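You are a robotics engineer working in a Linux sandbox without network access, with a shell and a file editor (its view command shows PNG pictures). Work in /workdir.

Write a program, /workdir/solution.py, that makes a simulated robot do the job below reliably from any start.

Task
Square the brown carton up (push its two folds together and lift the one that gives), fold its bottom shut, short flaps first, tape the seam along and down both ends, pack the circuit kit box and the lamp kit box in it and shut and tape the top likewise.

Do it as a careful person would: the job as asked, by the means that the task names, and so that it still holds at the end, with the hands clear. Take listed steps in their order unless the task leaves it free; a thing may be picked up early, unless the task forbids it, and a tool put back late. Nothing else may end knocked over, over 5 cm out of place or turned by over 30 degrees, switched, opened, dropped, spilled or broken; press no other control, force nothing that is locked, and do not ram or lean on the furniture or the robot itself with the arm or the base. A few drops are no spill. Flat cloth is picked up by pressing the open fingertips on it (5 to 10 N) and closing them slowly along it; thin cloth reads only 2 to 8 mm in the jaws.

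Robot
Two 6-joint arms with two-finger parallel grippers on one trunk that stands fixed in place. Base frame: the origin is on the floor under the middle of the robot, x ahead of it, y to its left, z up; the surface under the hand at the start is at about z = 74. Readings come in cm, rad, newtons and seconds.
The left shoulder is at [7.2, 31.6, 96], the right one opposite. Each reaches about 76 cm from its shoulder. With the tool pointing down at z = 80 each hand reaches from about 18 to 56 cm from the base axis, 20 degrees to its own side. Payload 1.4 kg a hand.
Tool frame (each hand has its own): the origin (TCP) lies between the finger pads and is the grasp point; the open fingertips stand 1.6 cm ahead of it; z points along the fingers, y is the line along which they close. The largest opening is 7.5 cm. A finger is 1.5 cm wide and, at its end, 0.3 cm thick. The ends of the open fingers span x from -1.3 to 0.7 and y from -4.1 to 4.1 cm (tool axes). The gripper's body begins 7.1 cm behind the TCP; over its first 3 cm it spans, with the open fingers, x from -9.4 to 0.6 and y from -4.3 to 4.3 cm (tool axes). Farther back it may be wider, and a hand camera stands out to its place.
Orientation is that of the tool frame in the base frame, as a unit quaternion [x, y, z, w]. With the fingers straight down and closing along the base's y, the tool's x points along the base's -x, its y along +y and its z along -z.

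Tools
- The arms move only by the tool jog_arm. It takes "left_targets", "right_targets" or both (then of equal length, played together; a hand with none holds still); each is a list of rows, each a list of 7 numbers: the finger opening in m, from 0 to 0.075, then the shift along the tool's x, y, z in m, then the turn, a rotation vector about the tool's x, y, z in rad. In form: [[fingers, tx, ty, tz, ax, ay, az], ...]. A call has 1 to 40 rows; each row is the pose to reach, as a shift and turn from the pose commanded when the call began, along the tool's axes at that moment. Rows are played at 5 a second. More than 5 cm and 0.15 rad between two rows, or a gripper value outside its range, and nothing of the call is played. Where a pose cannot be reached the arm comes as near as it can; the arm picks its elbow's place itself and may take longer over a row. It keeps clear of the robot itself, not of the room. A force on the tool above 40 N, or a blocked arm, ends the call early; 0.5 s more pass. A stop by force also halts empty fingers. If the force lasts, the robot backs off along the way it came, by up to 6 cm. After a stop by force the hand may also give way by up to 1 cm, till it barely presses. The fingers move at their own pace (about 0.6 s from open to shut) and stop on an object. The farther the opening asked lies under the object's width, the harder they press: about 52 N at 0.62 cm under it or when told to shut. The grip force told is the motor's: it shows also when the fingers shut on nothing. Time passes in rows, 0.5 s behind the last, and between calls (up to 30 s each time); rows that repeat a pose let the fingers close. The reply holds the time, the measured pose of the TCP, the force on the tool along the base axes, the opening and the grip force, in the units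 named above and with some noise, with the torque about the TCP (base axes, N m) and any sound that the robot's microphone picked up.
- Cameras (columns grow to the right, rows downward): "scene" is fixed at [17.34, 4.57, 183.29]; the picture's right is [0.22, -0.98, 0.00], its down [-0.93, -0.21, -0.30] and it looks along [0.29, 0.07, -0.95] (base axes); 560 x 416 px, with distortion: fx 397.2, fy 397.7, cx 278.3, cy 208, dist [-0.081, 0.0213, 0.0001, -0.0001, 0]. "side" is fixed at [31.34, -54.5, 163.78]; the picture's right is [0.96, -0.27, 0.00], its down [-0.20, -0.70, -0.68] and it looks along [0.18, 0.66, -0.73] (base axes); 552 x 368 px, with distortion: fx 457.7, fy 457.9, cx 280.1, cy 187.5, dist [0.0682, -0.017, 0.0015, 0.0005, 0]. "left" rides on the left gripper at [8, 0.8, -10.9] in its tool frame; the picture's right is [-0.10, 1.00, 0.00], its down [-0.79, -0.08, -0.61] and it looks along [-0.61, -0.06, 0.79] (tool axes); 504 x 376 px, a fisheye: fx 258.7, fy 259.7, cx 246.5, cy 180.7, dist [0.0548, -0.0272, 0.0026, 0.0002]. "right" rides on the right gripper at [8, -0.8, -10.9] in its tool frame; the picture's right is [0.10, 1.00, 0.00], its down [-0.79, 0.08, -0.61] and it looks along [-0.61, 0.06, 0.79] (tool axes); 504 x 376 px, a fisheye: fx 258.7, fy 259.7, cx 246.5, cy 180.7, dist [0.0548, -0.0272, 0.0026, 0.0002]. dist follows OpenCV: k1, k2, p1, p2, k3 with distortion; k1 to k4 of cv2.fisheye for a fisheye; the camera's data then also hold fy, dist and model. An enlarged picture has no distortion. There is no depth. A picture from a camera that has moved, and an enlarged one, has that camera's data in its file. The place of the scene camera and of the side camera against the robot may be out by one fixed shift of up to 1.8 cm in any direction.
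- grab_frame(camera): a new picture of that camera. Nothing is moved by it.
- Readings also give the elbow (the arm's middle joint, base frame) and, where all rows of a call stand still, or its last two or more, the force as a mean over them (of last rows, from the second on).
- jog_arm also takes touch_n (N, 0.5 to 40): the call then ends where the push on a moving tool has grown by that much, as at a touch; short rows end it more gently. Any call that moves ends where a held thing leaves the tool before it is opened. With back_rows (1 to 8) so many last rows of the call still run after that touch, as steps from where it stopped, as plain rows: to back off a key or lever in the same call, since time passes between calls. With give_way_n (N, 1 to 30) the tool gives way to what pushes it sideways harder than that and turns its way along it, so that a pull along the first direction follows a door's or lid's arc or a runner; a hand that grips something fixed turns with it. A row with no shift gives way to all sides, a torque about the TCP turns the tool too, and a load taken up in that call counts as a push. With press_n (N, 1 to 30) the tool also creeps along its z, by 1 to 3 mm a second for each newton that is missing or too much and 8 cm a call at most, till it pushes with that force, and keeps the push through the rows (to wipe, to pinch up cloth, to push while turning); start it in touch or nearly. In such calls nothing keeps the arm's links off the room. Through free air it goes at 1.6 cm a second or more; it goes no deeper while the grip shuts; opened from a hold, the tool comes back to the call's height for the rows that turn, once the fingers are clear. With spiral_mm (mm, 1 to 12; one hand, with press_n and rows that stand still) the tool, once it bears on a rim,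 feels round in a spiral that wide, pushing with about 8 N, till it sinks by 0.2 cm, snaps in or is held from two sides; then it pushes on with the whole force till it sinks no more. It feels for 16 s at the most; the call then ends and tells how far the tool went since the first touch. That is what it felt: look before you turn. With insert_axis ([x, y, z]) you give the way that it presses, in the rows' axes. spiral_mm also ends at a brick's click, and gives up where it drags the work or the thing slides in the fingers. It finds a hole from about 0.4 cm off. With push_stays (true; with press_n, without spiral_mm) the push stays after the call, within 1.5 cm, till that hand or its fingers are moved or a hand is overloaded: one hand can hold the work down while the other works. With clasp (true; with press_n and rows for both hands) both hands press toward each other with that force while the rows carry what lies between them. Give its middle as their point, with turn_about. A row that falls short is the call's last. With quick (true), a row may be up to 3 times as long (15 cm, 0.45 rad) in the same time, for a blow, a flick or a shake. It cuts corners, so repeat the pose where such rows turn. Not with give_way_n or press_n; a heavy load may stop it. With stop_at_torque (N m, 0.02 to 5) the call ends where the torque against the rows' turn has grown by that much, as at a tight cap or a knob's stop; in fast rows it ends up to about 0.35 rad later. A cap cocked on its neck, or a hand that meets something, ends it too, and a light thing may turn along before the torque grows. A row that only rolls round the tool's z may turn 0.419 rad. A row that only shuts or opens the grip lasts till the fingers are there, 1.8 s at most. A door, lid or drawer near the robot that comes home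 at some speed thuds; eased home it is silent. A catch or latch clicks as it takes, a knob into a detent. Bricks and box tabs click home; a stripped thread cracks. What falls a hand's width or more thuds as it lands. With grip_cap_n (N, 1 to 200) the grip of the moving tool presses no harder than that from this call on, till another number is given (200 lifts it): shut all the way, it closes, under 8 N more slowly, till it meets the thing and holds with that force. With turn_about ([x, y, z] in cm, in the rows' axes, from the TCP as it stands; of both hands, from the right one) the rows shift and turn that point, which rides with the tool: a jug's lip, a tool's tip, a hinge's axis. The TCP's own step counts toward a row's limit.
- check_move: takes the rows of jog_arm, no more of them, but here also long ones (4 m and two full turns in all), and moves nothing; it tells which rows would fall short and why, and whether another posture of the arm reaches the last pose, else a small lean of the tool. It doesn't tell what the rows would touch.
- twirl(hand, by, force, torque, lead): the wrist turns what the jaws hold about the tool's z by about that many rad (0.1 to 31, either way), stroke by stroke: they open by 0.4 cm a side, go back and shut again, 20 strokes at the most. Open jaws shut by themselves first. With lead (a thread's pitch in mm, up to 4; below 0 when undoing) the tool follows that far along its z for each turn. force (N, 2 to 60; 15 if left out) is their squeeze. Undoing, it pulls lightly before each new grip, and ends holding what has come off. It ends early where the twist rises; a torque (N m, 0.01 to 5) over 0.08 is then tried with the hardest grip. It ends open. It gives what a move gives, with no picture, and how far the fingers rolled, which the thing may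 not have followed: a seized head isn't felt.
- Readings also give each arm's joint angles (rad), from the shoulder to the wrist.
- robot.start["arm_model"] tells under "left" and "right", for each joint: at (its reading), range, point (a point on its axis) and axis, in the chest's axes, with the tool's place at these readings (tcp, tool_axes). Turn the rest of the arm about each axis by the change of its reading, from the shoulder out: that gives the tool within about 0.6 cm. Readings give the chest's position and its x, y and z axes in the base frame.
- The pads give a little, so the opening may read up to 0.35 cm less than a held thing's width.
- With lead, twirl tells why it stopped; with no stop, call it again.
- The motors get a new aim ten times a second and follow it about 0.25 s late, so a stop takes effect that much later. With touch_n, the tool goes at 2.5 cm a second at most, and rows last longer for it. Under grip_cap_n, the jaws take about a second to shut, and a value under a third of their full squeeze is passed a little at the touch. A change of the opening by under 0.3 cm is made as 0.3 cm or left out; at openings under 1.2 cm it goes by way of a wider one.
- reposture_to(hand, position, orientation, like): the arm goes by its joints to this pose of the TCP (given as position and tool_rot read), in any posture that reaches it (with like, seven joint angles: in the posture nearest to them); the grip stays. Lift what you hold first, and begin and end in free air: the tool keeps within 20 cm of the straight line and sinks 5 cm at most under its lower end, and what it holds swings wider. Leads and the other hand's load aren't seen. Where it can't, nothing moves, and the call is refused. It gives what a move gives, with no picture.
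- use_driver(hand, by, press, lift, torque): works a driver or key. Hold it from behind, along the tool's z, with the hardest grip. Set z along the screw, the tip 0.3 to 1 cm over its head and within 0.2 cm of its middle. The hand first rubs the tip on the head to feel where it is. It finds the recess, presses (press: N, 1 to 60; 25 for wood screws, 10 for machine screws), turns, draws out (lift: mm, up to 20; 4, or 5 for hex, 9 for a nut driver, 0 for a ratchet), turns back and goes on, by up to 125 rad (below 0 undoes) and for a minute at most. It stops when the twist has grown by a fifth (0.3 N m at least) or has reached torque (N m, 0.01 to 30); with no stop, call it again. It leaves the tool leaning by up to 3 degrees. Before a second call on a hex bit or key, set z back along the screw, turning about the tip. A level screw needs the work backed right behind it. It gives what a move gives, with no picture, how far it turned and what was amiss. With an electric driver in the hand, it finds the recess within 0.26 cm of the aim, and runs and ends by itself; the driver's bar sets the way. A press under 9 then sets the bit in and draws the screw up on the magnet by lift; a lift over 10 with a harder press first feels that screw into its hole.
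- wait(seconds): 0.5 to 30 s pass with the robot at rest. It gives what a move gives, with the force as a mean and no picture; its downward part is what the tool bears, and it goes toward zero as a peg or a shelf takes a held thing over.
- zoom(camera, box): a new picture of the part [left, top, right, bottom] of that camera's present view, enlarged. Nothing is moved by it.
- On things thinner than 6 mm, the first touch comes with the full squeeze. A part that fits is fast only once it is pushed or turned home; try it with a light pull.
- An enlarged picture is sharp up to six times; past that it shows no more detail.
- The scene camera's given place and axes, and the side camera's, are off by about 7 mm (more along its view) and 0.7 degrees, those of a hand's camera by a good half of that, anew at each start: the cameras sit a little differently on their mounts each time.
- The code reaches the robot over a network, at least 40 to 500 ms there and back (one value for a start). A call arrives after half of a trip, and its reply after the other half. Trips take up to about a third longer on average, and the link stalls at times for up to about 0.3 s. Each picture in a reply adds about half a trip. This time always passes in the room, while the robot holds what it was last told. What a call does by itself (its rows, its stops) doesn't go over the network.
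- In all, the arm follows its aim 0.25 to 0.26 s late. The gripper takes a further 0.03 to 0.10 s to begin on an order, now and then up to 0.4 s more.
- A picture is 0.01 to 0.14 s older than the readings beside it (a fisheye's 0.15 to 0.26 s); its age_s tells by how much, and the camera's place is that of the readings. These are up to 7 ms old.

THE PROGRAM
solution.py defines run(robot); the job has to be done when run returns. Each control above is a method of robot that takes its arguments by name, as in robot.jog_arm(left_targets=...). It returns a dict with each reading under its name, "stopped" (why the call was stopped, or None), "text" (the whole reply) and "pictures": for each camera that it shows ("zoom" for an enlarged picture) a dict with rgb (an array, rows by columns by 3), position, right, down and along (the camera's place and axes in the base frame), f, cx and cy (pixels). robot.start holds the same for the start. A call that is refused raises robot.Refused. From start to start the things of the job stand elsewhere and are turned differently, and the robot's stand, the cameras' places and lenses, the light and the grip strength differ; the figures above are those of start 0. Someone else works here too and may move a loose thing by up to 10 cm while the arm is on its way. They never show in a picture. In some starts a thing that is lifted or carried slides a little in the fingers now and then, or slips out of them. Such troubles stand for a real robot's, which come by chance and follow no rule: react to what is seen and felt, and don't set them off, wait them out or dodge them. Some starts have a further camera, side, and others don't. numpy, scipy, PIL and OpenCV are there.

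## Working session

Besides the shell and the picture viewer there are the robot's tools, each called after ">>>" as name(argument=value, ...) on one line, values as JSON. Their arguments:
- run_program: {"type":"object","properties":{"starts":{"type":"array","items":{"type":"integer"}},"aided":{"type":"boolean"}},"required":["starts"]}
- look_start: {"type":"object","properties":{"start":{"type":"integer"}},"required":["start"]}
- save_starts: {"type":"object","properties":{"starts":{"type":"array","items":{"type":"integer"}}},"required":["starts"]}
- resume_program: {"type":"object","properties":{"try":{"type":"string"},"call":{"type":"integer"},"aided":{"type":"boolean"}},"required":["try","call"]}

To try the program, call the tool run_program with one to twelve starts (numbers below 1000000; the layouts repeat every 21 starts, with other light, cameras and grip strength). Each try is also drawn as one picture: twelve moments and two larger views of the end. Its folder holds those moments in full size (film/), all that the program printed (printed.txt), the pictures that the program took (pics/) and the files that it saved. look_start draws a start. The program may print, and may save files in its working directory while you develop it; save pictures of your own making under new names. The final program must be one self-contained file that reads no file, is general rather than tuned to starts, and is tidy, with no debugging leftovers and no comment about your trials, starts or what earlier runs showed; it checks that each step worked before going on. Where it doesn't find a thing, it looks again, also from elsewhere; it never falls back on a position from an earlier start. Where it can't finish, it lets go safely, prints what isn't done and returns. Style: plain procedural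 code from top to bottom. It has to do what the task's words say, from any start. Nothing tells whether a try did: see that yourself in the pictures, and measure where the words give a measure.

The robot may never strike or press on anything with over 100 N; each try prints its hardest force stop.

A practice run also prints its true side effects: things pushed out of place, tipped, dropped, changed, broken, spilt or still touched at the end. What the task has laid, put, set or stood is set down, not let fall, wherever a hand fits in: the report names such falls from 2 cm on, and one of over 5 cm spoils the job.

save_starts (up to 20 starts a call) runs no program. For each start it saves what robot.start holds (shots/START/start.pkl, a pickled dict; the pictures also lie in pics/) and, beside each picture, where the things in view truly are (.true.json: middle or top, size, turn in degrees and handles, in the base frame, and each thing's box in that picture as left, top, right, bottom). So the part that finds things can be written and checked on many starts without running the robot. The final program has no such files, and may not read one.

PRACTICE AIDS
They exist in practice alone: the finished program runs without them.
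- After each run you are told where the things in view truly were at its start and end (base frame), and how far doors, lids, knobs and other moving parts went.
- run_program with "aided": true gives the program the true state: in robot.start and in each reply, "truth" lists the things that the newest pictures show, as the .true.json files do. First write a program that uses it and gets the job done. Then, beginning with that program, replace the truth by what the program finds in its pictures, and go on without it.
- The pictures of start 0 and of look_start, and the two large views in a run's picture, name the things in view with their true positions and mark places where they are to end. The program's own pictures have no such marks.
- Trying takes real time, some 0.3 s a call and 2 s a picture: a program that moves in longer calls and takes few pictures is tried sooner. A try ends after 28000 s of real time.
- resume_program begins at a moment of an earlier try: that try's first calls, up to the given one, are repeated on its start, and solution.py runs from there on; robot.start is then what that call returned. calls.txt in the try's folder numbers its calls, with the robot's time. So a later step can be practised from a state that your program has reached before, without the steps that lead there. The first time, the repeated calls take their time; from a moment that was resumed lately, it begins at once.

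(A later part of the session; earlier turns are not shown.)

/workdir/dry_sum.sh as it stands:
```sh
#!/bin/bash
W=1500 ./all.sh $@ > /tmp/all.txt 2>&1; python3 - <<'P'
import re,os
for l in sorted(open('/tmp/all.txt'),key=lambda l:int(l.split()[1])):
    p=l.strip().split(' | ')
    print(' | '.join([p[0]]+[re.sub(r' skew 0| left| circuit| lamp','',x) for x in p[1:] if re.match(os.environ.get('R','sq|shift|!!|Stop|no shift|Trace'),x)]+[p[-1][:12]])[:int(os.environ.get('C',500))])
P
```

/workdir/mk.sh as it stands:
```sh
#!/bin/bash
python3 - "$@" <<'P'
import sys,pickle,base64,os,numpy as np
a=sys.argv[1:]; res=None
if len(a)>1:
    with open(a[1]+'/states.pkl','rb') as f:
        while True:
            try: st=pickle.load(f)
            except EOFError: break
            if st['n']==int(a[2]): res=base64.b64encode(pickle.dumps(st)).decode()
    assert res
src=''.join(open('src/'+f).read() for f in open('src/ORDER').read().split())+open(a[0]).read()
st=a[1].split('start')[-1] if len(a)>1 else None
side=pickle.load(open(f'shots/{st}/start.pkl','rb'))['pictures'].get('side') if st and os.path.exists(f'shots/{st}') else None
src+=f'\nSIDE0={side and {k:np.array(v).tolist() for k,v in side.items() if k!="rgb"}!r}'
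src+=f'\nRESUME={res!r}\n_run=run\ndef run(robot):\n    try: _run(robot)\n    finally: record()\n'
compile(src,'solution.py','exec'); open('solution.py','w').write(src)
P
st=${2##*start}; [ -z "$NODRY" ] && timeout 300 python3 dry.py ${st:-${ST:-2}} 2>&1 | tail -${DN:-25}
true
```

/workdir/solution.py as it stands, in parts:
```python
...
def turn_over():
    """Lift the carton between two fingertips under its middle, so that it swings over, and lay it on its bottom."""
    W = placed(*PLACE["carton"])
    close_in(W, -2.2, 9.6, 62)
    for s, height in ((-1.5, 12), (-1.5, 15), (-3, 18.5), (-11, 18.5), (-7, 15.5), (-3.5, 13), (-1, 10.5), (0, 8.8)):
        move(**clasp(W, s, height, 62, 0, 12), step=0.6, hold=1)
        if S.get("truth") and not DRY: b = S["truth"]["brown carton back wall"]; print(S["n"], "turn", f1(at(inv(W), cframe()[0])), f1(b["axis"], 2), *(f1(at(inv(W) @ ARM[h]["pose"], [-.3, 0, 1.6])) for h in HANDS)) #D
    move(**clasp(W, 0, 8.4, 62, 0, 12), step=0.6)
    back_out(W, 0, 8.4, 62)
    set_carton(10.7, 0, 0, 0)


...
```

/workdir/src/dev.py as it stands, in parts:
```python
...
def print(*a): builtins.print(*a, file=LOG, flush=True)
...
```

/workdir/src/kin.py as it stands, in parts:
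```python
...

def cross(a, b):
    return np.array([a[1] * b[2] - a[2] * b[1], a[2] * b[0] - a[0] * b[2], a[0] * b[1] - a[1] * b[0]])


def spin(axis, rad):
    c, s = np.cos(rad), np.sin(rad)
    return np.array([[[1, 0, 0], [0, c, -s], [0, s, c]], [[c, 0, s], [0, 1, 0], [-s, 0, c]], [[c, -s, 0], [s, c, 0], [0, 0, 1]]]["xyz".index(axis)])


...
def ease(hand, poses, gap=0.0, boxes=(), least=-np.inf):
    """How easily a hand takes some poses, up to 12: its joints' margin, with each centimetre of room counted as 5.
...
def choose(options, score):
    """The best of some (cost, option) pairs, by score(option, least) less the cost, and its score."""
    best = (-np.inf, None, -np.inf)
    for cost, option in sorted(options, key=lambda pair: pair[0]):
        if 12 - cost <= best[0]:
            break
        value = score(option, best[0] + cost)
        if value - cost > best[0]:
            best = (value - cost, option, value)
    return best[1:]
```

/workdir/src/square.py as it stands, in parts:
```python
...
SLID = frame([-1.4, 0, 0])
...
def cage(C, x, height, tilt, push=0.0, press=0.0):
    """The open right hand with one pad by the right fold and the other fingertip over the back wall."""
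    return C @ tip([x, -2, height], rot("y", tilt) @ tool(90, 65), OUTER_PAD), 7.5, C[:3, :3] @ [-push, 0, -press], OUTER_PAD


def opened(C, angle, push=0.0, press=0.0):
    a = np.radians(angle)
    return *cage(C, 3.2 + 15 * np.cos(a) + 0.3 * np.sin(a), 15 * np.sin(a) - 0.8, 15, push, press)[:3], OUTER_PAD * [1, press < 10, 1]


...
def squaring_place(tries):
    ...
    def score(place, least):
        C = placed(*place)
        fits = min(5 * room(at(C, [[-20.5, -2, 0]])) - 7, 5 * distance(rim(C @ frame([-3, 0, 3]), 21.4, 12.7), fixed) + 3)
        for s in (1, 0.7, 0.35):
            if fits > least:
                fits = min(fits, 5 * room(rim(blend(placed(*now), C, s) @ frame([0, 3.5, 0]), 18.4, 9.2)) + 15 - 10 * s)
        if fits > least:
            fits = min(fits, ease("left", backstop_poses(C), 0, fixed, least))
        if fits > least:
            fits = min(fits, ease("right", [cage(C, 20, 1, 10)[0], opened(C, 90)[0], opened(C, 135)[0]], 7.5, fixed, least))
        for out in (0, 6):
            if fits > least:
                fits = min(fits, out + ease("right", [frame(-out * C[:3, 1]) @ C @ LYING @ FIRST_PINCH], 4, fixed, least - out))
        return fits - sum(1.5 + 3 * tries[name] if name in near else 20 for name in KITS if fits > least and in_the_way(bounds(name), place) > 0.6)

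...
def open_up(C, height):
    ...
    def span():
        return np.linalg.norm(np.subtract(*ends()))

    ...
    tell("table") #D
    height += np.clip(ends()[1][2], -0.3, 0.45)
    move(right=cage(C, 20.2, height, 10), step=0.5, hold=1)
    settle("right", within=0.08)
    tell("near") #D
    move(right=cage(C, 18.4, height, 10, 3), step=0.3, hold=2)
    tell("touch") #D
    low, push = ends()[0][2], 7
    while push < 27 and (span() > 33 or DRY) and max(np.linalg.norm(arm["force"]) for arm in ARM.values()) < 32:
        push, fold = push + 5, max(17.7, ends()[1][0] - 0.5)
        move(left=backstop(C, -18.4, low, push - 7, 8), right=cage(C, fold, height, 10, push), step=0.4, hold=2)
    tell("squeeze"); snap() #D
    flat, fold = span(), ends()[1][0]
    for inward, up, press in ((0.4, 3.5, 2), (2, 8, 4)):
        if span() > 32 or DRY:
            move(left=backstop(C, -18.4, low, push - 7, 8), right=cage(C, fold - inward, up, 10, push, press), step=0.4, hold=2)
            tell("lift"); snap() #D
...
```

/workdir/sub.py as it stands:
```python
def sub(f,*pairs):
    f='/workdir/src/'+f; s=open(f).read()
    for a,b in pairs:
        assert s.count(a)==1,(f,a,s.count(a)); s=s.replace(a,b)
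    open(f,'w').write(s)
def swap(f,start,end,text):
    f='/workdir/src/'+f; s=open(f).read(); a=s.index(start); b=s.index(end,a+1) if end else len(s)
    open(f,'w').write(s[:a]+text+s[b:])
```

```bash
cd /workdir && python3 - <<'E'
exec(open('sub.py').read())
sub('kin.py',('if 12 - cost <= best[0]:','if 12 - cost <= best[0] + 0.01:'),('if value - cost > best[0]:','if value - cost > best[0] + 0.001:'))
sub('square.py',('''        if fits > least:
            fits = min(fits, ease("right", [cage(C, 20, 1, 10)[0], opened(C, 90)[0], opened(C, 135)[0]], 7.5, fixed, least))
''','''        if fits > least:
            fits = min(fits, 3 + ease("right", [cage(C, 20, 1, 10)[0], opened(C, 90)[0], opened(C @ SLID, 135)[0]], 7.5, fixed, least - 3))
'''))
E
cat > final.py <<'E'
import re,ast,sys
out=sys.argv[1] if len(sys.argv)>1 else 'solution.py'
src=open('src/head.txt').read()+''.join(open('src/'+f).read() for f in open('src/ORDER').read().split() if f!='dev.py')
src='\n'.join(l for l in src.split('\n') if not l.rstrip().endswith('#D'))
src=src.replace('(span() > 33 or DRY)','span() > 33').replace(' or DRY','').replace(' and not DRY','')
src=re.sub(r'\n{4,}','\n\n\n',src)
src=re.sub(r'\n\n\n+(    +\S)',r'\n\n\1',src)
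src=re.sub(r'(""")\n\n(    (?!def)\S)',r'\1\n\2',src)
tree=ast.parse(src)
import builtins,collections
names=collections.Counter(n.id for n in ast.walk(tree) if isinstance(n,ast.Name) and isinstance(n.ctx,ast.Load))
top=set()
for n in tree.body:
    if isinstance(n,(ast.FunctionDef,ast.ClassDef)): top.add(n.name)
    elif isinstance(n,ast.Assign): top|={t.id for t in n.targets}
    elif isinstance(n,(ast.Import,ast.ImportFrom)): top|={a.asname or a.name for a in n.names}
print('unused:',[t for t in top if not names[t] and t!='run'])
import symtable
def walk(t):
    for s in t.get_symbols():
        if s.is_global() and s.is_referenced() and s.get_name() not in top and not hasattr(builtins,s.get_name()): print('UNDEFINED',t.get_name(),s.get_name())
        if t.get_type()=='function' and s.is_local() and not s.is_referenced() and not s.is_free() and s.get_name() not in ('_','.0') and not any(s.get_name() in [c.get_name() for c in ch.get_symbols()] for ch in t.get_children()): print('unused local',t.get_name(),s.get_name())
    for c in t.get_children(): walk(c)
walk(symtable.symtable(src,'s','exec'))
dup=[k for k,v in collections.Counter(n.name for n in tree.body if isinstance(n,ast.FunctionDef)).items() if v>1]; print('duplicates:',dup)
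print('prints:',[l.strip()[:80] for l in src.split('\n') if 'print(' in l]); print('lines',src.count('\n'),'longest',max(map(len,src.split('\n'))))
open(out,'w').write(src.rstrip()+'\n')
E
cat > src/head.txt <<'E'
"""Square a flat carton up, fold and tape its bottom, pack two kit boxes in it, and fold and tape its top.

The things are found by their colours and outlines in the scene camera and the hand cameras. The same pictures give the
errors of the arms' readings, so that all poses below are true ones. The steps of the job are at the end of the file.
"""
E
python3 final.py /tmp/final.py
```

```text
unused: ['cross']
UNDEFINED top hand
UNDEFINED top camera
UNDEFINED top corner
UNDEFINED top way
unused local swing a
unused local swing b
unused local balls gap
unused local balls finger
unused local short_rows last
unused local short_rows row
unused local drum x
unused local drum y
unused local drum low
unused local drum high
unused local drum half
unused local moved place
unused local search pictures
unused local fit now
unused local obstacles but
unused local distance points
unused local find view
unused local kit_way place
unused local lambda g
unused local shift_kit height
unused local backstop_poses C
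unused local genexpr hand
unused local both T
unused local both how
unused local tube depth
unused local wall_angle picture
unused local wall_angle doubt
unused local stand_up A
unused local lambda place
unused local see_flaps picture
unused local fold_short angles
unused local swing_round A
unused local taking_ease grasp
unused local tape_seen card
unused local colours offsets
unused local colours s
unused local colours h
unused local clasp W
unused local clasp s
unused local clasp height
unused local clasp roll
unused local clasp out
unused local clasp force
unused local together stations
unused local slide easy
unused local lambda g
unused local way_in C
unused local way_in hand
unused local way_in pitch
unused local packing_ease C
unused local packing_ease pitch
unused local score flip
unused local seen_inside colour
unused local carry_over easy
unused local pack C
unused local standing_room place
unused local lambda place
unused local lambda least
duplicates: []
prints: ['print(f"Stopped: {trouble}. Not done: {\', \'.join(name for name, _ in steps)}.")']
lines 1983 longest 181
```

```bash
cd /workdir && python3 - <<'E'
exec(open('sub.py').read())
swap('kin.py','def cross(','def spin(','')
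E
grep -n "[^.]cross(" src/*.py; NODRY=1 ./mk.sh none.py && R='sq|shift|!!|Stop|no shift|Trace' C=400 ./dry_sum.sh 9 16 18 14; cp -r src old/src_109
```

```text
src/fold.py:83:def across(W, h, opening, press=0.0, s=3.5):
src/sight.py:191:    def across(values, found):
src/sight.py:197:        off, now = np.concatenate([f[2] for f in found]), across(values, found)
src/sight.py:198:        J = 100 * np.array([across(values + d, found) - now for d in np.diag(spread / 100)]).T
src/tape.py:70:            worst = min(worst, 2 + ease("left", [on_wall(W, 0)[0], poke(W, -25)[0], poke(W, 88)[0], across(W, 7, 7)[0], across(W, 0, 5)[0], on_tape(W, 4)[0]], 3, others, least - 2))
src/tape.py:92:    travel(left=across(W, 8, 7.5)[:2])
src/tape.py:93:    move(left=across(W, 6, 7.5), hold=1, learn=["left"])
src/tape.py:94:    move(left=[across(W, 3.8, 7.5), across(W, 2.2, 5.6, 8), across(W, 0.2, 4.8, 14)], step=0.8, hold=2)
== 9 sq 42,-8,-90 -> 46,-8,-100 m10 | shift right 49,18,165 -> 66,-6,251 m14 h 5 p 35 skew 20 | shift right 66,-6,251 -> 51,-21,216 m15 h 2 p 35 | ok 289
== 14 sq 49,-23,-114 -> 52,-20,-107 m10 | shift 65,0,-42 -> 66,12,-66 m2 h 2 p 45 | shift 66,12,-66 -> 51,-6,-88 m17 h 2 p 45 | shift 78,13,-180 -> 51,-3,-166 m15 h 2 p 35 | ok 305
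== 16 sq 44,-23,-117 -> 48,-18,-114 m9 | shift right 67,-8,-42 -> 69,-18,60 m15 h 5 p 35 skew 20 | !! [47] right m-4.4 clear 17.4 [-11.  40.  44.  92.  45. -85.] | !! [48] right m-2.4 clear 16.1 [-11.  40.  40.  90.  45. -85.] | shift 73,2,123 -> 54,-9,165 m15 h 2 p 35 skew 20 | shift right 69,-18,60 -> 57,-33,21 m15 h 2 p 35 | ok 310
== 18 sq 43,11,-123 -> 42,-2,-121 m6 | ok 267
```

>>> run_program(starts=[53,54,57,58,59,60,61,62,63,64,72], aided=true)

```text
start 53: the program ran to its end; ended at 505 s after 261 calls; force stops 1, the hardest at 40 N; side effects: none; picture: runs/109_start53/film.png
truly, at the start (base frame, cm): circuit kit box middle [38.2, 38.4, 77.2], turned 106.0 degrees; brown carton inside top [48.4, 8.0, 81.8], turned -87.0 degrees; lamp kit box middle [48.8, 43.9, 77.2], turned 90.0 degrees; red tape gun middle [47.9, -25.8, 76.9], turned -13.0 degrees; brown carton right bottom flap middle [45.2, -10.6, 74.4], turned to -0.0 degrees (shut 90.0, open 0.0); brown carton back bottom flap middle [44.7, -7.1, 75.1], turned to 0.0 degrees (shut 90.0, open 0.0); scrap tray middle [51.5, -63.0, 75.5], turned -90.0 degrees; brown carton right wall middle [53.7, -10.2, 74.4], turned to 2.0 degrees (shut 90.0, open 0.0); brown carton back wall middle [53.6, -6.7, 75.1], turned to 178.0 degrees (shut 90.0, open 0.0)
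truly, at the end (base frame, cm): brown carton middle [48.8, 1.3, 86.6], turned -170.0 degrees; circuit kit box middle [34.1, 41.4, 77.2], turned 179.0 degrees; brown carton inside top [50.2, -6.2, 91.1], turned -170.0 degrees; lamp kit box middle [48.8, 43.9, 77.2], turned 90.0 degrees; scrap tray middle [51.5, -63.0, 75.5], turned -90.0 degrees; red tape gun middle [50.8, -26.3, 76.9], turned -13.0 degrees; brown carton right wall middle [39.1, -8.3, 86.6], turned to 89.6 degrees (shut 90.0, open 0.0); buzzer middle [51.5, -82.0, 89.2], turned -90.0 degrees
truly, parts that move: brown carton right bottom flap turns from 90 (shut) to 0 (open) degrees: -0 at the start, -0 to 119.8 on the way, 90 at the end; brown carton back bottom flap turns from 90 (shut) to 0 (open) degrees: 0 at the start, -1.7 to 90.3 on the way, 90 at the end; brown carton right wall turns from 90 (shut) to 0 (open) degrees: 2 at the start, 2 to 135.1 on the way, 89.6 at the end; brown carton back wall turns from 90 (shut) to 0 (open) degrees: 178 at the start, 45 to 178 on the way, 90.4 at the end; brown carton left bottom flap turns from 90 (shut) to 0 (open) degrees: 0 at the start, 0 to 122.6 on the way, 90 at the end; brown carton front bottom flap turns from 90 (shut) to 0 (open) degrees: 0 at the start, -0.3 to 90.3 on the way, 90.3 at the end; brown carton left wall turns from 90 (shut) to 0 (open) degrees: 2 at the start, 2 to 135.1 on the way, 89.6 at the end; brown carton right top flap turns from 90 (shut) to 0 (open) degrees: -0 at the start, -0.1 to -0 on the way, -0 at the end
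Stopped: the carton is not to be seen. Not done: tape the bottom, pack the kit boxes, fold the top shut, tape the top.

start 54: the program ran to its end; ended at 487 s after 342 calls; force stops 0; side effects: none; picture: runs/109_start54/film.png
truly, at the start (base frame, cm): circuit kit box middle [46.3, 26.7, 77.2], turned 0.0 degrees; brown carton inside top [46.0, 10.9, 81.8], turned -106.0 degrees; lamp kit box middle [38.3, 41.5, 77.2], turned -58.0 degrees; brown carton back bottom flap middle [37.5, -2.2, 75.1], turned to 0.0 degrees (shut 90.0, open 0.0); brown carton back wall middle [46.0, -4.7, 75.1], turned to 178.0 degrees (shut 90.0, open 0.0); brown carton front bottom flap middle [41.7, 12.2, 74.2], turned to 0.0 degrees (shut 90.0, open 0.0); brown carton left bottom flap middle [43.1, 15.5, 74.8], turned to 0.0 degrees (shut 90.0, open 0.0); brown carton back top flap middle [54.5, -7.2, 75.1], turned to 0.0 degrees (shut 90.0, open 0.0); brown carton left wall middle [51.3, 13.1, 74.8], turned to 2.0 degrees (shut 90.0, open 0.0); red tape gun middle [45.9, -27.6, 76.9], turned 20.0 degrees; brown carton front top flap middle [58.8, 7.2, 74.2], turned to 0.0 degrees (shut 90.0, open 0.0); brown carton left top flap middle [59.4, 10.6, 74.8], turned to 0.0 degrees (shut 90.0, open 0.0)
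truly, at the end (base frame, cm): brown carton middle [48.0, -1.3, 74.2], turned -119.0 degrees; circuit kit box middle [46.3, 26.7, 77.2], turned 0.0 degrees; brown carton inside top [44.1, 0.9, 81.8], turned -119.0 degrees; lamp kit box middle [38.3, 41.5, 77.2], turned -58.0 degrees; red tape gun middle [41.1, -37.8, 76.9], turned 44.0 degrees; scrap tray middle [51.5, -63.0, 75.5], turned -90.0 degrees; brown carton right wall middle [39.0, -17.4, 74.4], turned to 2.0 degrees (shut 90.0, open 0.0); brown carton right bottom flap middle [31.6, -13.3, 74.4], turned to 0.0 degrees (shut 90.0, open 0.0); brown carton back wall middle [40.7, -14.3, 75.1], turned to 178.0 degrees (shut 90.0, open 0.0); brown carton back top flap middle [48.4, -18.7, 75.1], turned to -0.1 degrees (shut 90.0, open 0.0); buzzer middle [51.5, -82.0, 89.2], turned -90.0 degrees
truly, parts that move: brown carton back bottom flap turns from 90 (shut) to 0 (open) degrees: 0 at the start, 0 to 0 on the way, 0 at the end; brown carton back wall turns from 90 (shut) to 0 (open) degrees: 178 at the start, 178 to 178 on the way, 178 at the end; brown carton front bottom flap turns from 90 (shut) to 0 (open) degrees: 0 at the start, 0 to 0.1 on the way, 0 at the end; brown carton left bottom flap turns from 90 (shut) to 0 (open) degrees: 0 at the start, 0 to 0.4 on the way, 0.4 at the end; brown carton back top flap turns from 90 (shut) to 0 (open) degrees: 0 at the start, -0.1 to 0 on the way, -0.1 at the end; brown carton left wall turns from 90 (shut) to 0 (open) degrees: 2 at the start, 2 to 2 on the way, 2 at the end; brown carton front top flap turns from 90 (shut) to 0 (open) degrees: 0 at the start, 0 to 0.1 on the way, 0.1 at the end; brown carton left top flap turns from 90 (shut) to 0 (open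) degrees: 0 at the start, 0 to 0.4 on the way, 0.2 at the end
Stopped: the carton did not open. Not done: square the carton up, stand it bottom up, fold the bottom shut, tape the bottom, pack the kit boxes, fold the top shut, tape the top.

start 57: the program ran to its end; ended at 898 s after 432 calls; force stops 0; side effects: none; picture: runs/109_start57/film.png
truly, at the start (base frame, cm): brown carton middle [48.8, 8.7, 74.2], turned -94.0 degrees; circuit kit box middle [54.5, 28.0, 77.2], turned 2.0 degrees; brown carton inside top [44.3, 8.9, 81.8], turned -94.0 degrees; lamp kit box middle [48.9, 42.4, 77.2], turned 40.0 degrees; brown carton back bottom flap middle [39.0, -5.7, 75.1], turned to 0.0 degrees (shut 90.0, open 0.0); brown carton right bottom flap middle [39.1, -9.3, 74.4], turned to -0.0 degrees (shut 90.0, open 0.0); brown carton front bottom flap middle [39.9, 9.2, 74.2], turned to 0.0 degrees (shut 90.0, open 0.0); brown carton back wall middle [47.8, -6.3, 75.1], turned to 178.0 degrees (shut 90.0, open 0.0); brown carton left bottom flap middle [40.5, 12.7, 74.8], turned to 0.0 degrees (shut 90.0, open 0.0); brown carton right wall middle [47.6, -9.8, 74.4], turned to 2.0 degrees (shut 90.0, open 0.0); brown carton left wall middle [49.0, 12.2, 74.8], turned to 2.0 degrees (shut 90.0, open 0.0); brown carton back top flap middle [56.7, -6.9, 75.1], turned to 0.0 degrees (shut 90.0, open 0.0); brown carton right top flap middle [56.1, -10.4, 74.4], turned to -0.0 degrees (shut 90.0, open 0.0); brown carton front top flap middle [57.6, 8.1, 74.2], turned to 0.0 degrees (shut 90.0, open 0.0); brown carton left top flap middle [57.5, 11.6, 74.8], turned to 0.0 degrees (shut 90.0, open 0.0); red tape gun middle [55.4, -29.6,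 76.9], turned 10.0 degrees
truly, at the end (base frame, cm): brown carton middle [45.5, -7.2, 79.2], turned 5.0 degrees; circuit kit box middle [46.0, -20.0, 78.0], turned -175.0 degrees; brown carton inside top [46.2, -14.9, 74.8], turned 5.0 degrees; lamp kit box middle [45.5, -12.8, 78.0], turned -173.0 degrees; brown carton left top flap middle [39.0, -15.5, 83.9], turned to 90.0 degrees (shut 90.0, open 0.0); brown carton left wall middle [35.2, -15.9, 79.2], turned to 88.6 degrees (shut 90.0, open 0.0); brown carton back wall middle [47.2, -22.5, 79.2], turned to 91.4 degrees (shut 90.0, open 0.0); brown carton back top flap middle [46.9, -18.7, 84.3], turned to 90.1 degrees (shut 90.0, open 0.0); brown carton left bottom flap middle [39.0, -15.5, 74.5], turned to 89.7 degrees (shut 90.0, open 0.0); brown carton back bottom flap middle [46.9, -18.7, 74.2], turned to 90.0 degrees (shut 90.0, open 0.0); brown carton front top flap middle [45.8, -11.0, 84.3], turned to 90.3 degrees (shut 90.0, open 0.0); red tape gun middle [55.9, -29.4, 76.9], turned 10.0 degrees
truly, parts that move: brown carton back bottom flap turns from 90 (shut) to 0 (open) degrees: 0 at the start, -1.7 to 90.3 on the way, 90 at the end; brown carton right bottom flap turns from 90 (shut) to 0 (open) degrees: -0 at the start, -0 to 121.7 on the way, 89.7 at the end; brown carton front bottom flap turns from 90 (shut) to 0 (open) degrees: 0 at the start, -1.9 to 90.3 on the way, 90 at the end; brown carton back wall turns from 90 (shut) to 0 (open) degrees: 178 at the start, 45 to 178 on the way, 91.4 at the end; brown carton left bottom flap turns from 90 (shut) to 0 (open) degrees: 0 at the start, 0 to 124.1 on the way, 89.7 at the end; brown carton right wall turns from 90 (shut) to 0 (open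) degrees: 2 at the start, 2 to 135 on the way, 88.6 at the end; brown carton left wall turns from 90 (shut) to 0 (open) degrees: 2 at the start, 2 to 135 on the way, 88.6 at the end; brown carton back top flap turns from 90 (shut) to 0 (open) degrees: 0 at the start, -0.3 to 90.3 on the way, 90.1 at the end

start 58: the program ran to its end; ended at 1138 s after 517 calls; force stops 0; side effects: none; picture: runs/109_start58/film.png
truly, at the start (base frame, cm): brown carton middle [48.1, -17.2, 74.2], turned -117.0 degrees; circuit kit box middle [67.2, -8.7, 77.2], turned -42.0 degrees; brown carton inside top [44.1, -15.2, 81.8], turned -117.0 degrees; lamp kit box middle [73.8, 2.8, 77.2], turned 123.0 degrees; brown carton back bottom flap middle [33.3, -26.5, 75.1], turned to 0.0 degrees (shut 90.0, open 0.0); brown carton right bottom flap middle [32.1, -29.8, 74.4], turned to -0.0 degrees (shut 90.0, open 0.0); brown carton back wall middle [41.2, -30.5, 75.1], turned to 178.0 degrees (shut 90.0, open 0.0); brown carton front bottom flap middle [40.2, -13.1, 74.2], turned to 0.0 degrees (shut 90.0, open 0.0); brown carton left bottom flap middle [42.2, -10.2, 74.8], turned to 0.0 degrees (shut 90.0, open 0.0); brown carton left wall middle [49.7, -14.1, 74.8], turned to 2.0 degrees (shut 90.0, open 0.0); brown carton back top flap middle [49.1, -34.6, 75.1], turned to 0.0 degrees (shut 90.0, open 0.0); brown carton front top flap middle [56.0, -21.3, 74.2], turned to 0.0 degrees (shut 90.0, open 0.0); brown carton left top flap middle [57.2, -18.0, 74.8], turned to 0.0 degrees (shut 90.0, open 0.0); red tape gun middle [34.3, -50.8, 76.9], turned -15.0 degrees
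truly, at the end (base frame, cm): brown carton middle [47.4, -12.3, 79.2], turned 0.0 degrees; circuit kit box middle [49.2, -17.6, 78.0], turned -2.0 degrees; brown carton inside top [47.4, -19.9, 74.8], turned 0.0 degrees; lamp kit box middle [48.7, -25.0, 78.0], turned 0.0 degrees; red tape gun middle [34.7, -51.1, 76.9], turned -15.0 degrees; brown carton left top flap middle [40.1, -19.9, 83.9], turned to 90.0 degrees (shut 90.0, open 0.0); brown carton left wall middle [36.3, -19.9, 79.2], turned to 89.8 degrees (shut 90.0, open 0.0); brown carton back top flap middle [47.4, -23.8, 84.3], turned to 90.1 degrees (shut 90.0, open 0.0); brown carton back wall middle [47.4, -27.6, 79.2], turned to 90.2 degrees (shut 90.0, open 0.0); brown carton left bottom flap middle [40.1, -19.9, 74.5], turned to 89.7 degrees (shut 90.0, open 0.0); brown carton back bottom flap middle [47.4, -23.8, 74.2], turned to 90.0 degrees (shut 90.0, open 0.0); scrap tray middle [9.5, -77.4, 75.5], turned -135.0 degrees; brown carton front top flap middle [47.4, -16.1, 84.3], turned to 90.3 degrees (shut 90.0, open 0.0); brown carton right top flap middle [54.8, -20.0, 83.9], turned to 90.0 degrees (shut 90.0, open 0.0)
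truly, parts that move: brown carton back bottom flap turns from 90 (shut) to 0 (open) degrees: 0 at the start, -1.7 to 90.3 on the way, 90 at the end; brown carton right bottom flap turns from 90 (shut) to 0 (open) degrees: -0 at the start, -0 to 123.7 on the way, 89.7 at the end; brown carton back wall turns from 90 (shut) to 0 (open) degrees: 178 at the start, 45 to 178 on the way, 90.2 at the end; brown carton front bottom flap turns from 90 (shut) to 0 (open) degrees: 0 at the start, -1.6 to 90.3 on the way, 90 at the end; brown carton left bottom flap turns from 90 (shut) to 0 (open) degrees: 0 at the start, 0 to 127.1 on the way, 89.7 at the end; brown carton left wall turns from 90 (shut) to 0 (open) degrees: 2 at the start, 2 to 135.1 on the way, 89.8 at the end; brown carton back top flap turns from 90 (shut) to 0 (open) degrees: 0 at the start, -0.1 to 90.3 on the way, 90.1 at the end; brown carton front top flap turns from 90 (shut) to 0 (open) degrees: 0 at the start, -2.2 to 90.3 on the way, 90.3 at the end

start 59: the program ran to its end; ended at 897 s after 445 calls; force stops 0; side effects: none; picture: runs/109_start59/film.png
truly, at the start (base frame, cm): brown carton middle [51.4, -2.8, 74.2], turned -110.0 degrees; circuit kit box middle [51.2, 17.5, 77.2], turned -10.0 degrees; brown carton inside top [47.2, -1.2, 81.8], turned -110.0 degrees; lamp kit box middle [61.5, 29.9, 77.2], turned 146.0 degrees; brown carton back bottom flap middle [37.9, -13.8, 75.1], turned to 0.0 degrees (shut 90.0, open 0.0); brown carton front bottom flap middle [43.0, 0.3, 74.2], turned to 0.0 degrees (shut 90.0, open 0.0); brown carton back wall middle [46.2, -16.8, 75.1], turned to 178.0 degrees (shut 90.0, open 0.0); brown carton left bottom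 flap middle [44.6, 3.5, 74.8], turned to 0.0 degrees (shut 90.0, open 0.0); brown carton left wall middle [52.6, 0.5, 74.8], turned to 2.0 degrees (shut 90.0, open 0.0); brown carton back top flap middle [54.5, -19.9, 75.1], turned to 0.0 degrees (shut 90.0, open 0.0); brown carton front top flap middle [59.7, -5.8, 74.2], turned to 0.0 degrees (shut 90.0, open 0.0); brown carton left top flap middle [60.6, -2.4, 74.8], turned to 0.0 degrees (shut 90.0, open 0.0); red tape gun middle [55.3, -38.6, 76.9], turned 15.0 degrees
truly, at the end (base frame, cm): brown carton middle [46.9, -11.5, 79.2], turned -5.0 degrees; circuit kit box middle [44.9, -24.2, 78.0], turned 175.0 degrees; brown carton inside top [46.2, -19.2, 74.8], turned -5.0 degrees; lamp kit box middle [45.9, -17.0, 78.0], turned -3.0 degrees; brown carton back wall middle [45.6, -26.8, 79.2], turned to 90.2 degrees (shut 90.0, open 0.0); brown carton left top flap middle [38.9, -18.6, 83.9], turned to 90.0 degrees (shut 90.0, open 0.0); brown carton back top flap middle [45.9, -23.0, 84.3], turned to 90.1 degrees (shut 90.0, open 0.0); brown carton left wall middle [35.1, -18.3, 79.2], turned to 89.8 degrees (shut 90.0, open 0.0); red tape gun middle [54.8, -39.1, 76.9], turned 16.0 degrees; brown carton left bottom flap middle [38.9, -18.6, 74.5], turned to 89.7 degrees (shut 90.0, open 0.0); brown carton back bottom flap middle [45.9, -23.0, 74.2], turned to 90.0 degrees (shut 90.0, open 0.0); brown carton front top flap middle [46.5, -15.3, 84.3], turned to 90.3 degrees (shut 90.0, open 0.0); brown carton right top flap middle [53.6, -19.8, 83.9], turned to 90.0 degrees (shut 90.0, open 0.0)
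truly, parts that move: brown carton back bottom flap turns from 90 (shut) to 0 (open) degrees: 0 at the start, -1.6 to 90.3 on the way, 90 at the end; brown carton front bottom flap turns from 90 (shut) to 0 (open) degrees: 0 at the start, -1 to 90.3 on the way, 90 at the end; brown carton back wall turns from 90 (shut) to 0 (open) degrees: 178 at the start, 45 to 178 on the way, 90.2 at the end; brown carton left bottom flap turns from 90 (shut) to 0 (open) degrees: 0 at the start, 0 to 126.4 on the way, 89.7 at the end; brown carton left wall turns from 90 (shut) to 0 (open) degrees: 2 at the start, 2 to 135.1 on the way, 89.8 at the end; brown carton back top flap turns from 90 (shut) to 0 (open) degrees: 0 at the start, 0 to 90.3 on the way, 90.1 at the end; brown carton front top flap turns from 90 (shut) to 0 (open) degrees: 0 at the start, -3.8 to 90.3 on the way, 90.3 at the end; brown carton left top flap turns from 90 (shut) to 0 (open) degrees: 0 at the start, 0 to 103.6 on the way, 90 at the end

start 60: the program ran to its end; ended at 1008 s after 439 calls; force stops 0; side effects: none; picture: runs/109_start60/film.png
truly, at the start (base frame, cm): circuit kit box middle [41.7, 37.4, 77.2], turned -15.0 degrees; brown carton inside top [44.0, 19.7, 81.8], turned -124.0 degrees; lamp kit box middle [47.3, 52.9, 77.2], turned -13.0 degrees; brown carton right bottom flap middle [30.4, 6.5, 74.4], turned to -0.0 degrees (shut 90.0, open 0.0); brown carton back bottom flap middle [32.0, 9.7, 75.1], turned to 0.0 degrees (shut 90.0, open 0.0); brown carton right wall middle [37.5, 1.8, 74.4], turned to 2.0 degrees (shut 90.0, open 0.0); brown carton back wall middle [39.4, 4.7, 75.1], turned to 178.0 degrees (shut 90.0, open 0.0); brown carton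 right top flap middle [44.5, -2.9, 74.4], turned to -0.0 degrees (shut 90.0, open 0.0); brown carton back top flap middle [46.8, -0.2, 75.1], turned to 0.0 degrees (shut 90.0, open 0.0); brown carton front bottom flap middle [40.3, 22.1, 74.2], turned to 0.0 degrees (shut 90.0, open 0.0); brown carton left bottom flap middle [42.6, 24.8, 74.8], turned to 0.0 degrees (shut 90.0, open 0.0); brown carton left wall middle [49.7, 20.1, 74.8], turned to 2.0 degrees (shut 90.0, open 0.0); brown carton front top flap middle [55.1, 12.3, 74.2], turned to 0.0 degrees (shut 90.0, open 0.0); brown carton left top flap middle [56.7, 15.4, 74.8], turned to 0.0 degrees (shut 90.0, open 0.0); red tape gun middle [53.3, -19.6, 76.9], turned 31.0 degrees
truly, at the end (base frame, cm): brown carton middle [37.9, 2.3, 79.2], turned 21.0 degrees; circuit kit box middle [41.3, -10.1, 78.0], turned -159.0 degrees; brown carton inside top [40.7, -4.9, 74.8], turned 21.0 degrees; lamp kit box middle [39.0, -3.5, 78.0], turned -162.0 degrees; scrap tray middle [51.5, -58.0, 75.5], turned -90.0 degrees; buzzer middle [51.5, -77.0, 89.2], turned -90.0 degrees; red tier middle [51.5, -77.0, 86.6], turned -90.0 degrees; amber tier middle [51.5, -77.0, 83.0], turned -90.0 degrees; brown carton left top flap middle [33.9, -7.5, 83.9], turned to 90.0 degrees (shut 90.0, open 0.0); brown carton left wall middle [30.3, -8.9, 79.2], turned to 89.4 degrees (shut 90.0, open 0.0); brown carton back wall middle [43.6, -12.0, 79.2], turned to 90.6 degrees (shut 90.0, open 0.0); green tier middle [51.5, -77.0, 79.4], turned -90.0 degrees; brown carton back top flap middle [42.2, -8.4, 84.3], turned to 90.0 degrees (shut 90.0, open 0.0)
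truly, parts that move: brown carton right bottom flap turns from 90 (shut) to 0 (open) degrees: -0 at the start, -0 to 120 on the way, 89.7 at the end; brown carton back bottom flap turns from 90 (shut) to 0 (open) degrees: 0 at the start, -2.9 to 90.3 on the way, 90 at the end; brown carton right wall turns from 90 (shut) to 0 (open) degrees: 2 at the start, 2 to 135.1 on the way, 89.4 at the end; brown carton back wall turns from 90 (shut) to 0 (open) degrees: 178 at the start, 45 to 178 on the way, 90.6 at the end; brown carton right top flap turns from 90 (shut) to 0 (open) degrees: -0 at the start, -1 to 106.4 on the way, 90 at the end; brown carton back top flap turns from 90 (shut) to 0 (open) degrees: 0 at the start, -0.2 to 90.3 on the way, 90 at the end; brown carton front bottom flap turns from 90 (shut) to 0 (open) degrees: 0 at the start, -0.2 to 90.3 on the way, 90 at the end; brown carton left bottom flap turns from 90 (shut) to 0 (open) degrees: 0 at the start, 0 to 122.8 on the way, 89.7 at the end

start 61: the program ran to its end; ended at 1020 s after 507 calls; force stops 0; side effects: none; picture: runs/109_start61/film.png
truly, at the start (base frame, cm): brown carton middle [49.9, -0.8, 74.2], turned -91.0 degrees; circuit kit box middle [52.8, 17.5, 77.2], turned -11.0 degrees; brown carton inside top [45.4, -0.8, 81.8], turned -91.0 degrees; lamp kit box middle [46.7, 32.1, 77.2], turned -36.0 degrees; brown carton right bottom flap middle [41.2, -19.2, 74.4], turned to -0.0 degrees (shut 90.0, open 0.0); brown carton back bottom flap middle [40.9, -15.7, 75.1], turned to 0.0 degrees (shut 90.0, open 0.0); red tape gun middle [57.6, -34.8, 76.9], turned 24.0 degrees; brown carton back wall middle [49.8, -15.8, 75.1], turned to 178.0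 degrees (shut 90.0, open 0.0)
truly, at the end (base frame, cm): brown carton middle [42.2, -3.6, 79.2], turned 12.0 degrees; circuit kit box middle [42.6, -9.2, 78.0], turned -165.0 degrees; brown carton inside top [43.7, -11.2, 74.8], turned 12.0 degrees; lamp kit box middle [44.0, -16.3, 78.0], turned -168.0 degrees; brown carton left top flap middle [36.6, -12.5, 83.9], turned to 90.0 degrees (shut 90.0, open 0.0); brown carton left wall middle [32.9, -13.4, 79.2], turned to 88.5 degrees (shut 90.0, open 0.0); brown carton back wall middle [45.6, -18.6, 79.2], turned to 91.5 degrees (shut 90.0, open 0.0); brown carton back top flap middle [44.8, -14.9, 84.3], turned to 90.1 degrees (shut 90.0, open 0.0); red tape gun middle [57.9, -34.9, 76.9], turned 24.0 degrees; brown carton left bottom flap middle [36.6, -12.5, 74.5], turned to 89.7 degrees (shut 90.0, open 0.0)
truly, parts that move: brown carton right bottom flap turns from 90 (shut) to 0 (open) degrees: -0 at the start, -0.1 to 121.4 on the way, 89.7 at the end; brown carton back bottom flap turns from 90 (shut) to 0 (open) degrees: 0 at the start, -1.7 to 90.3 on the way, 90 at the end; brown carton back wall turns from 90 (shut) to 0 (open) degrees: 178 at the start, 45 to 178 on the way, 91.5 at the end; brown carton front bottom flap turns from 90 (shut) to 0 (open) degrees: 0 at the start, -2.7 to 90.3 on the way, 90 at the end; brown carton left bottom flap turns from 90 (shut) to 0 (open) degrees: 0 at the start, 0 to 123.5 on the way, 89.7 at the end; brown carton back top flap turns from 90 (shut) to 0 (open) degrees: 0 at the start, -0.9 to 90.3 on the way, 90.1 at the end; brown carton left wall turns from 90 (shut) to 0 (open) degrees: 2 at the start, 2 to 135.1 on the way, 88.5 at the end; brown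 carton front top flap turns from 90 (shut) to 0 (open) degrees: 0 at the start, -1.3 to 90.3 on the way, 90.3 at the end

start 62: the program ran to its end; ended at 914 s after 444 calls; force stops 0; side effects: none; picture: runs/109_start62/film.png
truly, at the start (base frame, cm): circuit kit box middle [59.6, 29.6, 77.2], turned 12.0 degrees; brown carton inside top [47.1, 9.4, 81.8], turned -99.0 degrees; lamp kit box middle [44.2, 47.2, 77.2], turned -91.0 degrees; brown carton back bottom flap middle [40.5, -4.7, 75.1], turned to 0.0 degrees (shut 90.0, open 0.0); brown carton right bottom flap middle [40.3, -8.2, 74.4], turned to -0.0 degrees (shut 90.0, open 0.0); brown carton front bottom flap middle [42.8, 10.1, 74.2], turned to 0.0 degrees (shut 90.0, open 0.0); brown carton back wall middle [49.3, -6.1, 75.1], turned to 178.0 degrees (shut 90.0, open 0.0); brown carton left bottom flap middle [43.7, 13.5, 74.8], turned to 0.0 degrees (shut 90.0, open 0.0); brown carton left wall middle [52.1, 12.2, 74.8], turned to 2.0 degrees (shut 90.0, open 0.0); brown carton back top flap middle [58.0, -7.4, 75.1], turned to 0.0 degrees (shut 90.0, open 0.0); brown carton front top flap middle [60.3, 7.4, 74.2], turned to 0.0 degrees (shut 90.0, open 0.0); brown carton left top flap middle [60.5, 10.9, 74.8], turned to 0.0 degrees (shut 90.0, open 0.0); red tape gun middle [56.6, -28.1, 76.9], turned 25.0 degrees
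truly, at the end (base frame, cm): brown carton middle [44.1, -4.9, 79.2], turned 7.0 degrees; circuit kit box middle [44.5, -10.3, 78.0], turned -169.0 degrees; brown carton inside top [45.0, -12.5, 74.8], turned 7.0 degrees; lamp kit box middle [44.9, -17.7, 78.0], turned 7.0 degrees; brown carton left top flap middle [37.8, -13.4, 83.9], turned to 90.0 degrees (shut 90.0, open 0.0); brown carton back wall middle [46.1, -20.1, 79.2], turned to 90.6 degrees (shut 90.0, open 0.0); brown carton left wall middle [34.0, -13.8, 79.2], turned to 89.4 degrees (shut 90.0, open 0.0); brown carton back top flap middle [45.6, -16.4, 84.3], turned to 90.0 degrees (shut 90.0, open 0.0); brown carton left bottom flap middle [37.8, -13.4, 74.5], turned to 89.7 degrees (shut 90.0, open 0.0); brown carton back bottom flap middle [45.6, -16.4, 74.2], turned to 90.0 degrees (shut 90.0, open 0.0)
truly, parts that move: brown carton back bottom flap turns from 90 (shut) to 0 (open) degrees: 0 at the start, -1.7 to 90.3 on the way, 90 at the end; brown carton right bottom flap turns from 90 (shut) to 0 (open) degrees: -0 at the start, -0.1 to 119.2 on the way, 89.7 at the end; brown carton front bottom flap turns from 90 (shut) to 0 (open) degrees: 0 at the start, -0.1 to 90.3 on the way, 90 at the end; brown carton back wall turns from 90 (shut) to 0 (open) degrees: 178 at the start, 45 to 178 on the way, 90.6 at the end; brown carton left bottom flap turns from 90 (shut) to 0 (open) degrees: 0 at the start, 0 to 124.2 on the way, 89.7 at the end; brown carton left wall turns from 90 (shut) to 0 (open) degrees: 2 at the start, 2 to 135 on the way, 89.4 at the end; brown carton back top flap turns from 90 (shut) to 0 (open) degrees: 0 at the start, -0.5 to 90.3 on the way, 90 at the end; brown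 carton front top flap turns from 90 (shut) to 0 (open) degrees: 0 at the start, -2.3 to 90.3 on the way, 90.3 at the end

start 63: the program ran to its end; ended at 978 s after 435 calls; force stops 0; side effects: none; picture: runs/109_start63/film.png
truly, at the start (base frame, cm): brown carton middle [44.5, 9.4, 74.2], turned -85.0 degrees; circuit kit box middle [64.4, 25.7, 77.2], turned -12.0 degrees; brown carton inside top [40.0, 9.0, 81.8], turned -85.0 degrees; lamp kit box middle [55.4, 38.9, 77.2], turned -149.0 degrees; red tape gun middle [53.9, -28.1, 76.9], turned 21.0 degrees; brown carton right bottom flap middle [37.8, -9.8, 74.4], turned to -0.0 degrees (shut 90.0, open 0.0); brown carton back bottom flap middle [37.0, -6.3, 75.1], turned to 0.0 degrees (shut 90.0, open 0.0); brown carton back wall middle [45.9, -5.5, 75.1], turned to 178.0 degrees (shut 90.0, open 0.0)
truly, at the end (base frame, cm): brown carton middle [45.1, -5.3, 79.2], turned 2.0 degrees; circuit kit box middle [44.2, -10.8, 78.0], turned -176.0 degrees; lamp kit box middle [44.1, -18.1, 78.0], turned 2.0 degrees; brown carton back wall middle [45.8, -20.6, 79.2], turned to 90.5 degrees (shut 90.0, open 0.0); brown carton left top flap middle [38.1, -13.2, 83.9], turned to 90.0 degrees (shut 90.0, open 0.0); brown carton back top flap middle [45.7, -16.8, 84.3], turned to 90.0 degrees (shut 90.0, open 0.0); brown carton left wall middle [34.3, -13.4, 79.2], turned to 89.5 degrees (shut 90.0, open 0.0); red tape gun middle [53.9, -28.6, 76.9], turned 21.0 degrees; brown carton left bottom flap middle [38.1, -13.2, 74.5], turned to 89.7 degrees (shut 90.0, open 0.0); brown carton back bottom flap middle [45.7, -16.8, 74.2], turned to 90.0 degrees (shut 90.0, open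 0.0)
truly, parts that move: brown carton right bottom flap turns from 90 (shut) to 0 (open) degrees: -0 at the start, -0.2 to 122.6 on the way, 89.7 at the end; brown carton back bottom flap turns from 90 (shut) to 0 (open) degrees: 0 at the start, -1.7 to 90.3 on the way, 90 at the end; brown carton back wall turns from 90 (shut) to 0 (open) degrees: 178 at the start, 45 to 178 on the way, 90.5 at the end; brown carton left bottom flap turns from 90 (shut) to 0 (open) degrees: 0 at the start, 0 to 123.2 on the way, 89.7 at the end; brown carton front bottom flap turns from 90 (shut) to 0 (open) degrees: 0 at the start, -1.9 to 90.3 on the way, 90 at the end; brown carton left wall turns from 90 (shut) to 0 (open) degrees: 2 at the start, 2 to 135 on the way, 89.5 at the end; brown carton back top flap turns from 90 (shut) to 0 (open) degrees: 0 at the start, 0 to 90.3 on the way, 90 at the end; brown carton left top flap turns from 90 (shut) to 0 (open) degrees: 0 at the start, -0.2 to 104.2 on the way, 90 at the end

start 64: the program ran to its end; ended at 886 s after 428 calls; force stops 0; side effects: none; picture: runs/109_start64/film.png
truly, at the start (base frame, cm): brown carton middle [49.7, -10.2, 74.2], turned -59.0 degrees; circuit kit box middle [51.2, 13.3, 77.2], turned 169.0 degrees; brown carton inside top [45.9, -12.5, 81.8], turned -59.0 degrees; lamp kit box middle [48.2, 24.9, 77.2], turned 20.0 degrees; brown carton left bottom flap middle [40.7, -11.6, 74.8], turned to 0.0 degrees (shut 90.0, open 0.0); brown carton front bottom flap middle [42.1, -14.8, 74.2], turned to 0.0 degrees (shut 90.0, open 0.0); brown carton left wall middle [47.9, -7.2, 74.8], turned to 2.0 degrees (shut 90.0, open 0.0); brown carton back bottom flap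 middle [49.9, -27.6, 75.1], turned to 0.0 degrees (shut 90.0, open 0.0); brown carton left top flap middle [55.2, -2.8, 74.8], turned to 0.0 degrees (shut 90.0, open 0.0); brown carton back wall middle [57.5, -23.0, 75.1], turned to 178.0 degrees (shut 90.0, open 0.0); brown carton front top flap middle [57.3, -5.6, 74.2], turned to 0.0 degrees (shut 90.0, open 0.0); brown carton back top flap middle [65.1, -18.4, 75.1], turned to 0.0 degrees (shut 90.0, open 0.0)
truly, at the end (base frame, cm): brown carton middle [46.5, -11.6, 79.2], turned -5.0 degrees; circuit kit box middle [44.4, -24.2, 78.0], turned -5.0 degrees; brown carton inside top [45.8, -19.2, 74.8], turned -5.0 degrees; lamp kit box middle [46.0, -16.9, 78.0], turned 179.0 degrees; brown carton back wall middle [45.2, -26.9, 79.2], turned to 90.6 degrees (shut 90.0, open 0.0); brown carton back top flap middle [45.6, -23.1, 84.3], turned to 89.9 degrees (shut 90.0, open 0.0); brown carton left top flap middle [38.6, -18.5, 83.9], turned to 90.0 degrees (shut 90.0, open 0.0); brown carton left wall middle [34.8, -18.2, 79.2], turned to 89.4 degrees (shut 90.0, open 0.0); brown carton left bottom flap middle [38.6, -18.5, 74.5], turned to 89.7 degrees (shut 90.0, open 0.0); brown carton back bottom flap middle [45.6, -23.1, 74.2], turned to 90.0 degrees (shut 90.0, open 0.0); brown carton front top flap middle [46.2, -15.4, 84.3], turned to 90.3 degrees (shut 90.0, open 0.0); red tape gun middle [58.0, -46.4, 76.9], turned 10.0 degrees; brown carton right top flap middle [53.2, -19.9, 83.9], turned to 90.0 degrees (shut 90.0, open 0.0)
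truly, parts that move: brown carton left bottom flap turns from 90 (shut) to 0 (open) degrees: 0 at the start, 0 to 125.9 on the way, 89.7 at the end; brown carton front bottom flap turns from 90 (shut) to 0 (open) degrees: 0 at the start, -0.8 to 90.3 on the way, 90 at the end; brown carton left wall turns from 90 (shut) to 0 (open) degrees: 2 at the start, 2 to 135 on the way, 89.4 at the end; brown carton back bottom flap turns from 90 (shut) to 0 (open) degrees: 0 at the start, -1.7 to 90.3 on the way, 90 at the end; brown carton left top flap turns from 90 (shut) to 0 (open) degrees: 0 at the start, 0 to 103.1 on the way, 90 at the end; brown carton back wall turns from 90 (shut) to 0 (open) degrees: 178 at the start, 45 to 178 on the way, 90.6 at the end; brown carton front top flap turns from 90 (shut) to 0 (open) degrees: 0 at the start, -2.6 to 90.3 on the way, 90.3 at the end; brown carton back top flap turns from 90 (shut) to 0 (open) degrees: 0 at the start, 0 to 90.3 on the way, 89.9 at the end

start 72: the program ran to its end; ended at 1067 s after 507 calls; force stops 0; side effects: none; picture: runs/109_start72/film.png
truly, at the start (base frame, cm): brown carton middle [42.0, -0.5, 74.2], turned -90.0 degrees; circuit kit box middle [49.9, 18.2, 77.2], turned 165.0 degrees; brown carton inside top [37.5, -0.5, 81.8], turned -90.0 degrees; lamp kit box middle [42.0, 35.9, 77.2], turned -128.0 degrees; brown carton back bottom flap middle [33.1, -15.5, 75.1], turned to 0.0 degrees (shut 90.0, open 0.0); brown carton front bottom flap middle [33.1, -0.5, 74.2], turned to 0.0 degrees (shut 90.0, open 0.0); brown carton left bottom flap middle [33.5, 3.0, 74.8], turned to 0.0 degrees (shut 90.0, open 0.0); brown carton right bottom flap middle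 [33.5, -19.0, 74.4], turned to -0.0 degrees (shut 90.0, open 0.0); brown carton back wall middle [42.0, -15.5, 75.1], turned to 178.0 degrees (shut 90.0, open 0.0); brown carton left wall middle [42.0, 3.0, 74.8], turned to 2.0 degrees (shut 90.0, open 0.0); brown carton right wall middle [42.0, -19.0, 74.4], turned to 2.0 degrees (shut 90.0, open 0.0); brown carton back top flap middle [50.9, -15.5, 75.1], turned to 0.0 degrees (shut 90.0, open 0.0); brown carton front top flap middle [50.9, -0.5, 74.2], turned to 0.0 degrees (shut 90.0, open 0.0); brown carton left top flap middle [50.5, 3.0, 74.8], turned to 0.0 degrees (shut 90.0, open 0.0); brown carton right top flap middle [50.5, -19.0, 74.4], turned to -0.0 degrees (shut 90.0, open 0.0); red tape gun middle [45.4, -39.6, 76.9], turned 10.0 degrees
truly, at the end (base frame, cm): brown carton middle [43.1, -5.8, 79.2], turned 8.0 degrees; circuit kit box middle [43.0, -11.4, 78.0], turned 10.0 degrees; brown carton inside top [44.1, -13.4, 74.8], turned 8.0 degrees; lamp kit box middle [43.8, -18.6, 78.0], turned 8.0 degrees; red tape gun middle [46.0, -39.7, 76.9], turned 10.0 degrees; brown carton left top flap middle [37.1, -14.2, 83.9], turned to 90.0 degrees (shut 90.0, open 0.0); brown carton back wall middle [45.7, -20.9, 79.2], turned to 92.1 degrees (shut 90.0, open 0.0); brown carton left wall middle [33.3, -14.8, 79.2], turned to 87.9 degrees (shut 90.0, open 0.0); brown carton back top flap middle [45.2, -17.1, 84.3], turned to 90.1 degrees (shut 90.0, open 0.0); brown carton left bottom flap middle [37.1, -14.2, 74.5], turned to 89.7 degrees (shut 90.0, open 0.0); scrap tray middle [51.5, -73.0, 75.5], turned -90.0 degrees; brown carton back bottom flap middle [45.2, -17.1, 74.2], turned to 90.0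 degrees (shut 90.0, open 0.0); brown carton front top flap middle [43.6, -9.5, 84.3], turned to 90.3 degrees (shut 90.0, open 0.0)
truly, parts that move: brown carton back bottom flap turns from 90 (shut) to 0 (open) degrees: 0 at the start, -1.7 to 90.3 on the way, 90 at the end; brown carton front bottom flap turns from 90 (shut) to 0 (open) degrees: 0 at the start, -0.4 to 90.3 on the way, 90 at the end; brown carton left bottom flap turns from 90 (shut) to 0 (open) degrees: 0 at the start, 0 to 124.7 on the way, 89.7 at the end; brown carton right bottom flap turns from 90 (shut) to 0 (open) degrees: -0 at the start, -0 to 121.5 on the way, 89.7 at the end; brown carton back wall turns from 90 (shut) to 0 (open) degrees: 178 at the start, 45 to 178 on the way, 92.1 at the end; brown carton left wall turns from 90 (shut) to 0 (open) degrees: 2 at the start, 2 to 135.1 on the way, 87.9 at the end; brown carton right wall turns from 90 (shut) to 0 (open) degrees: 2 at the start, 2 to 135.1 on the way, 87.9 at the end; brown carton back top flap turns from 90 (shut) to 0 (open) degrees: 0 at the start, -0.8 to 90.3 on the way, 90.1 at the end
```

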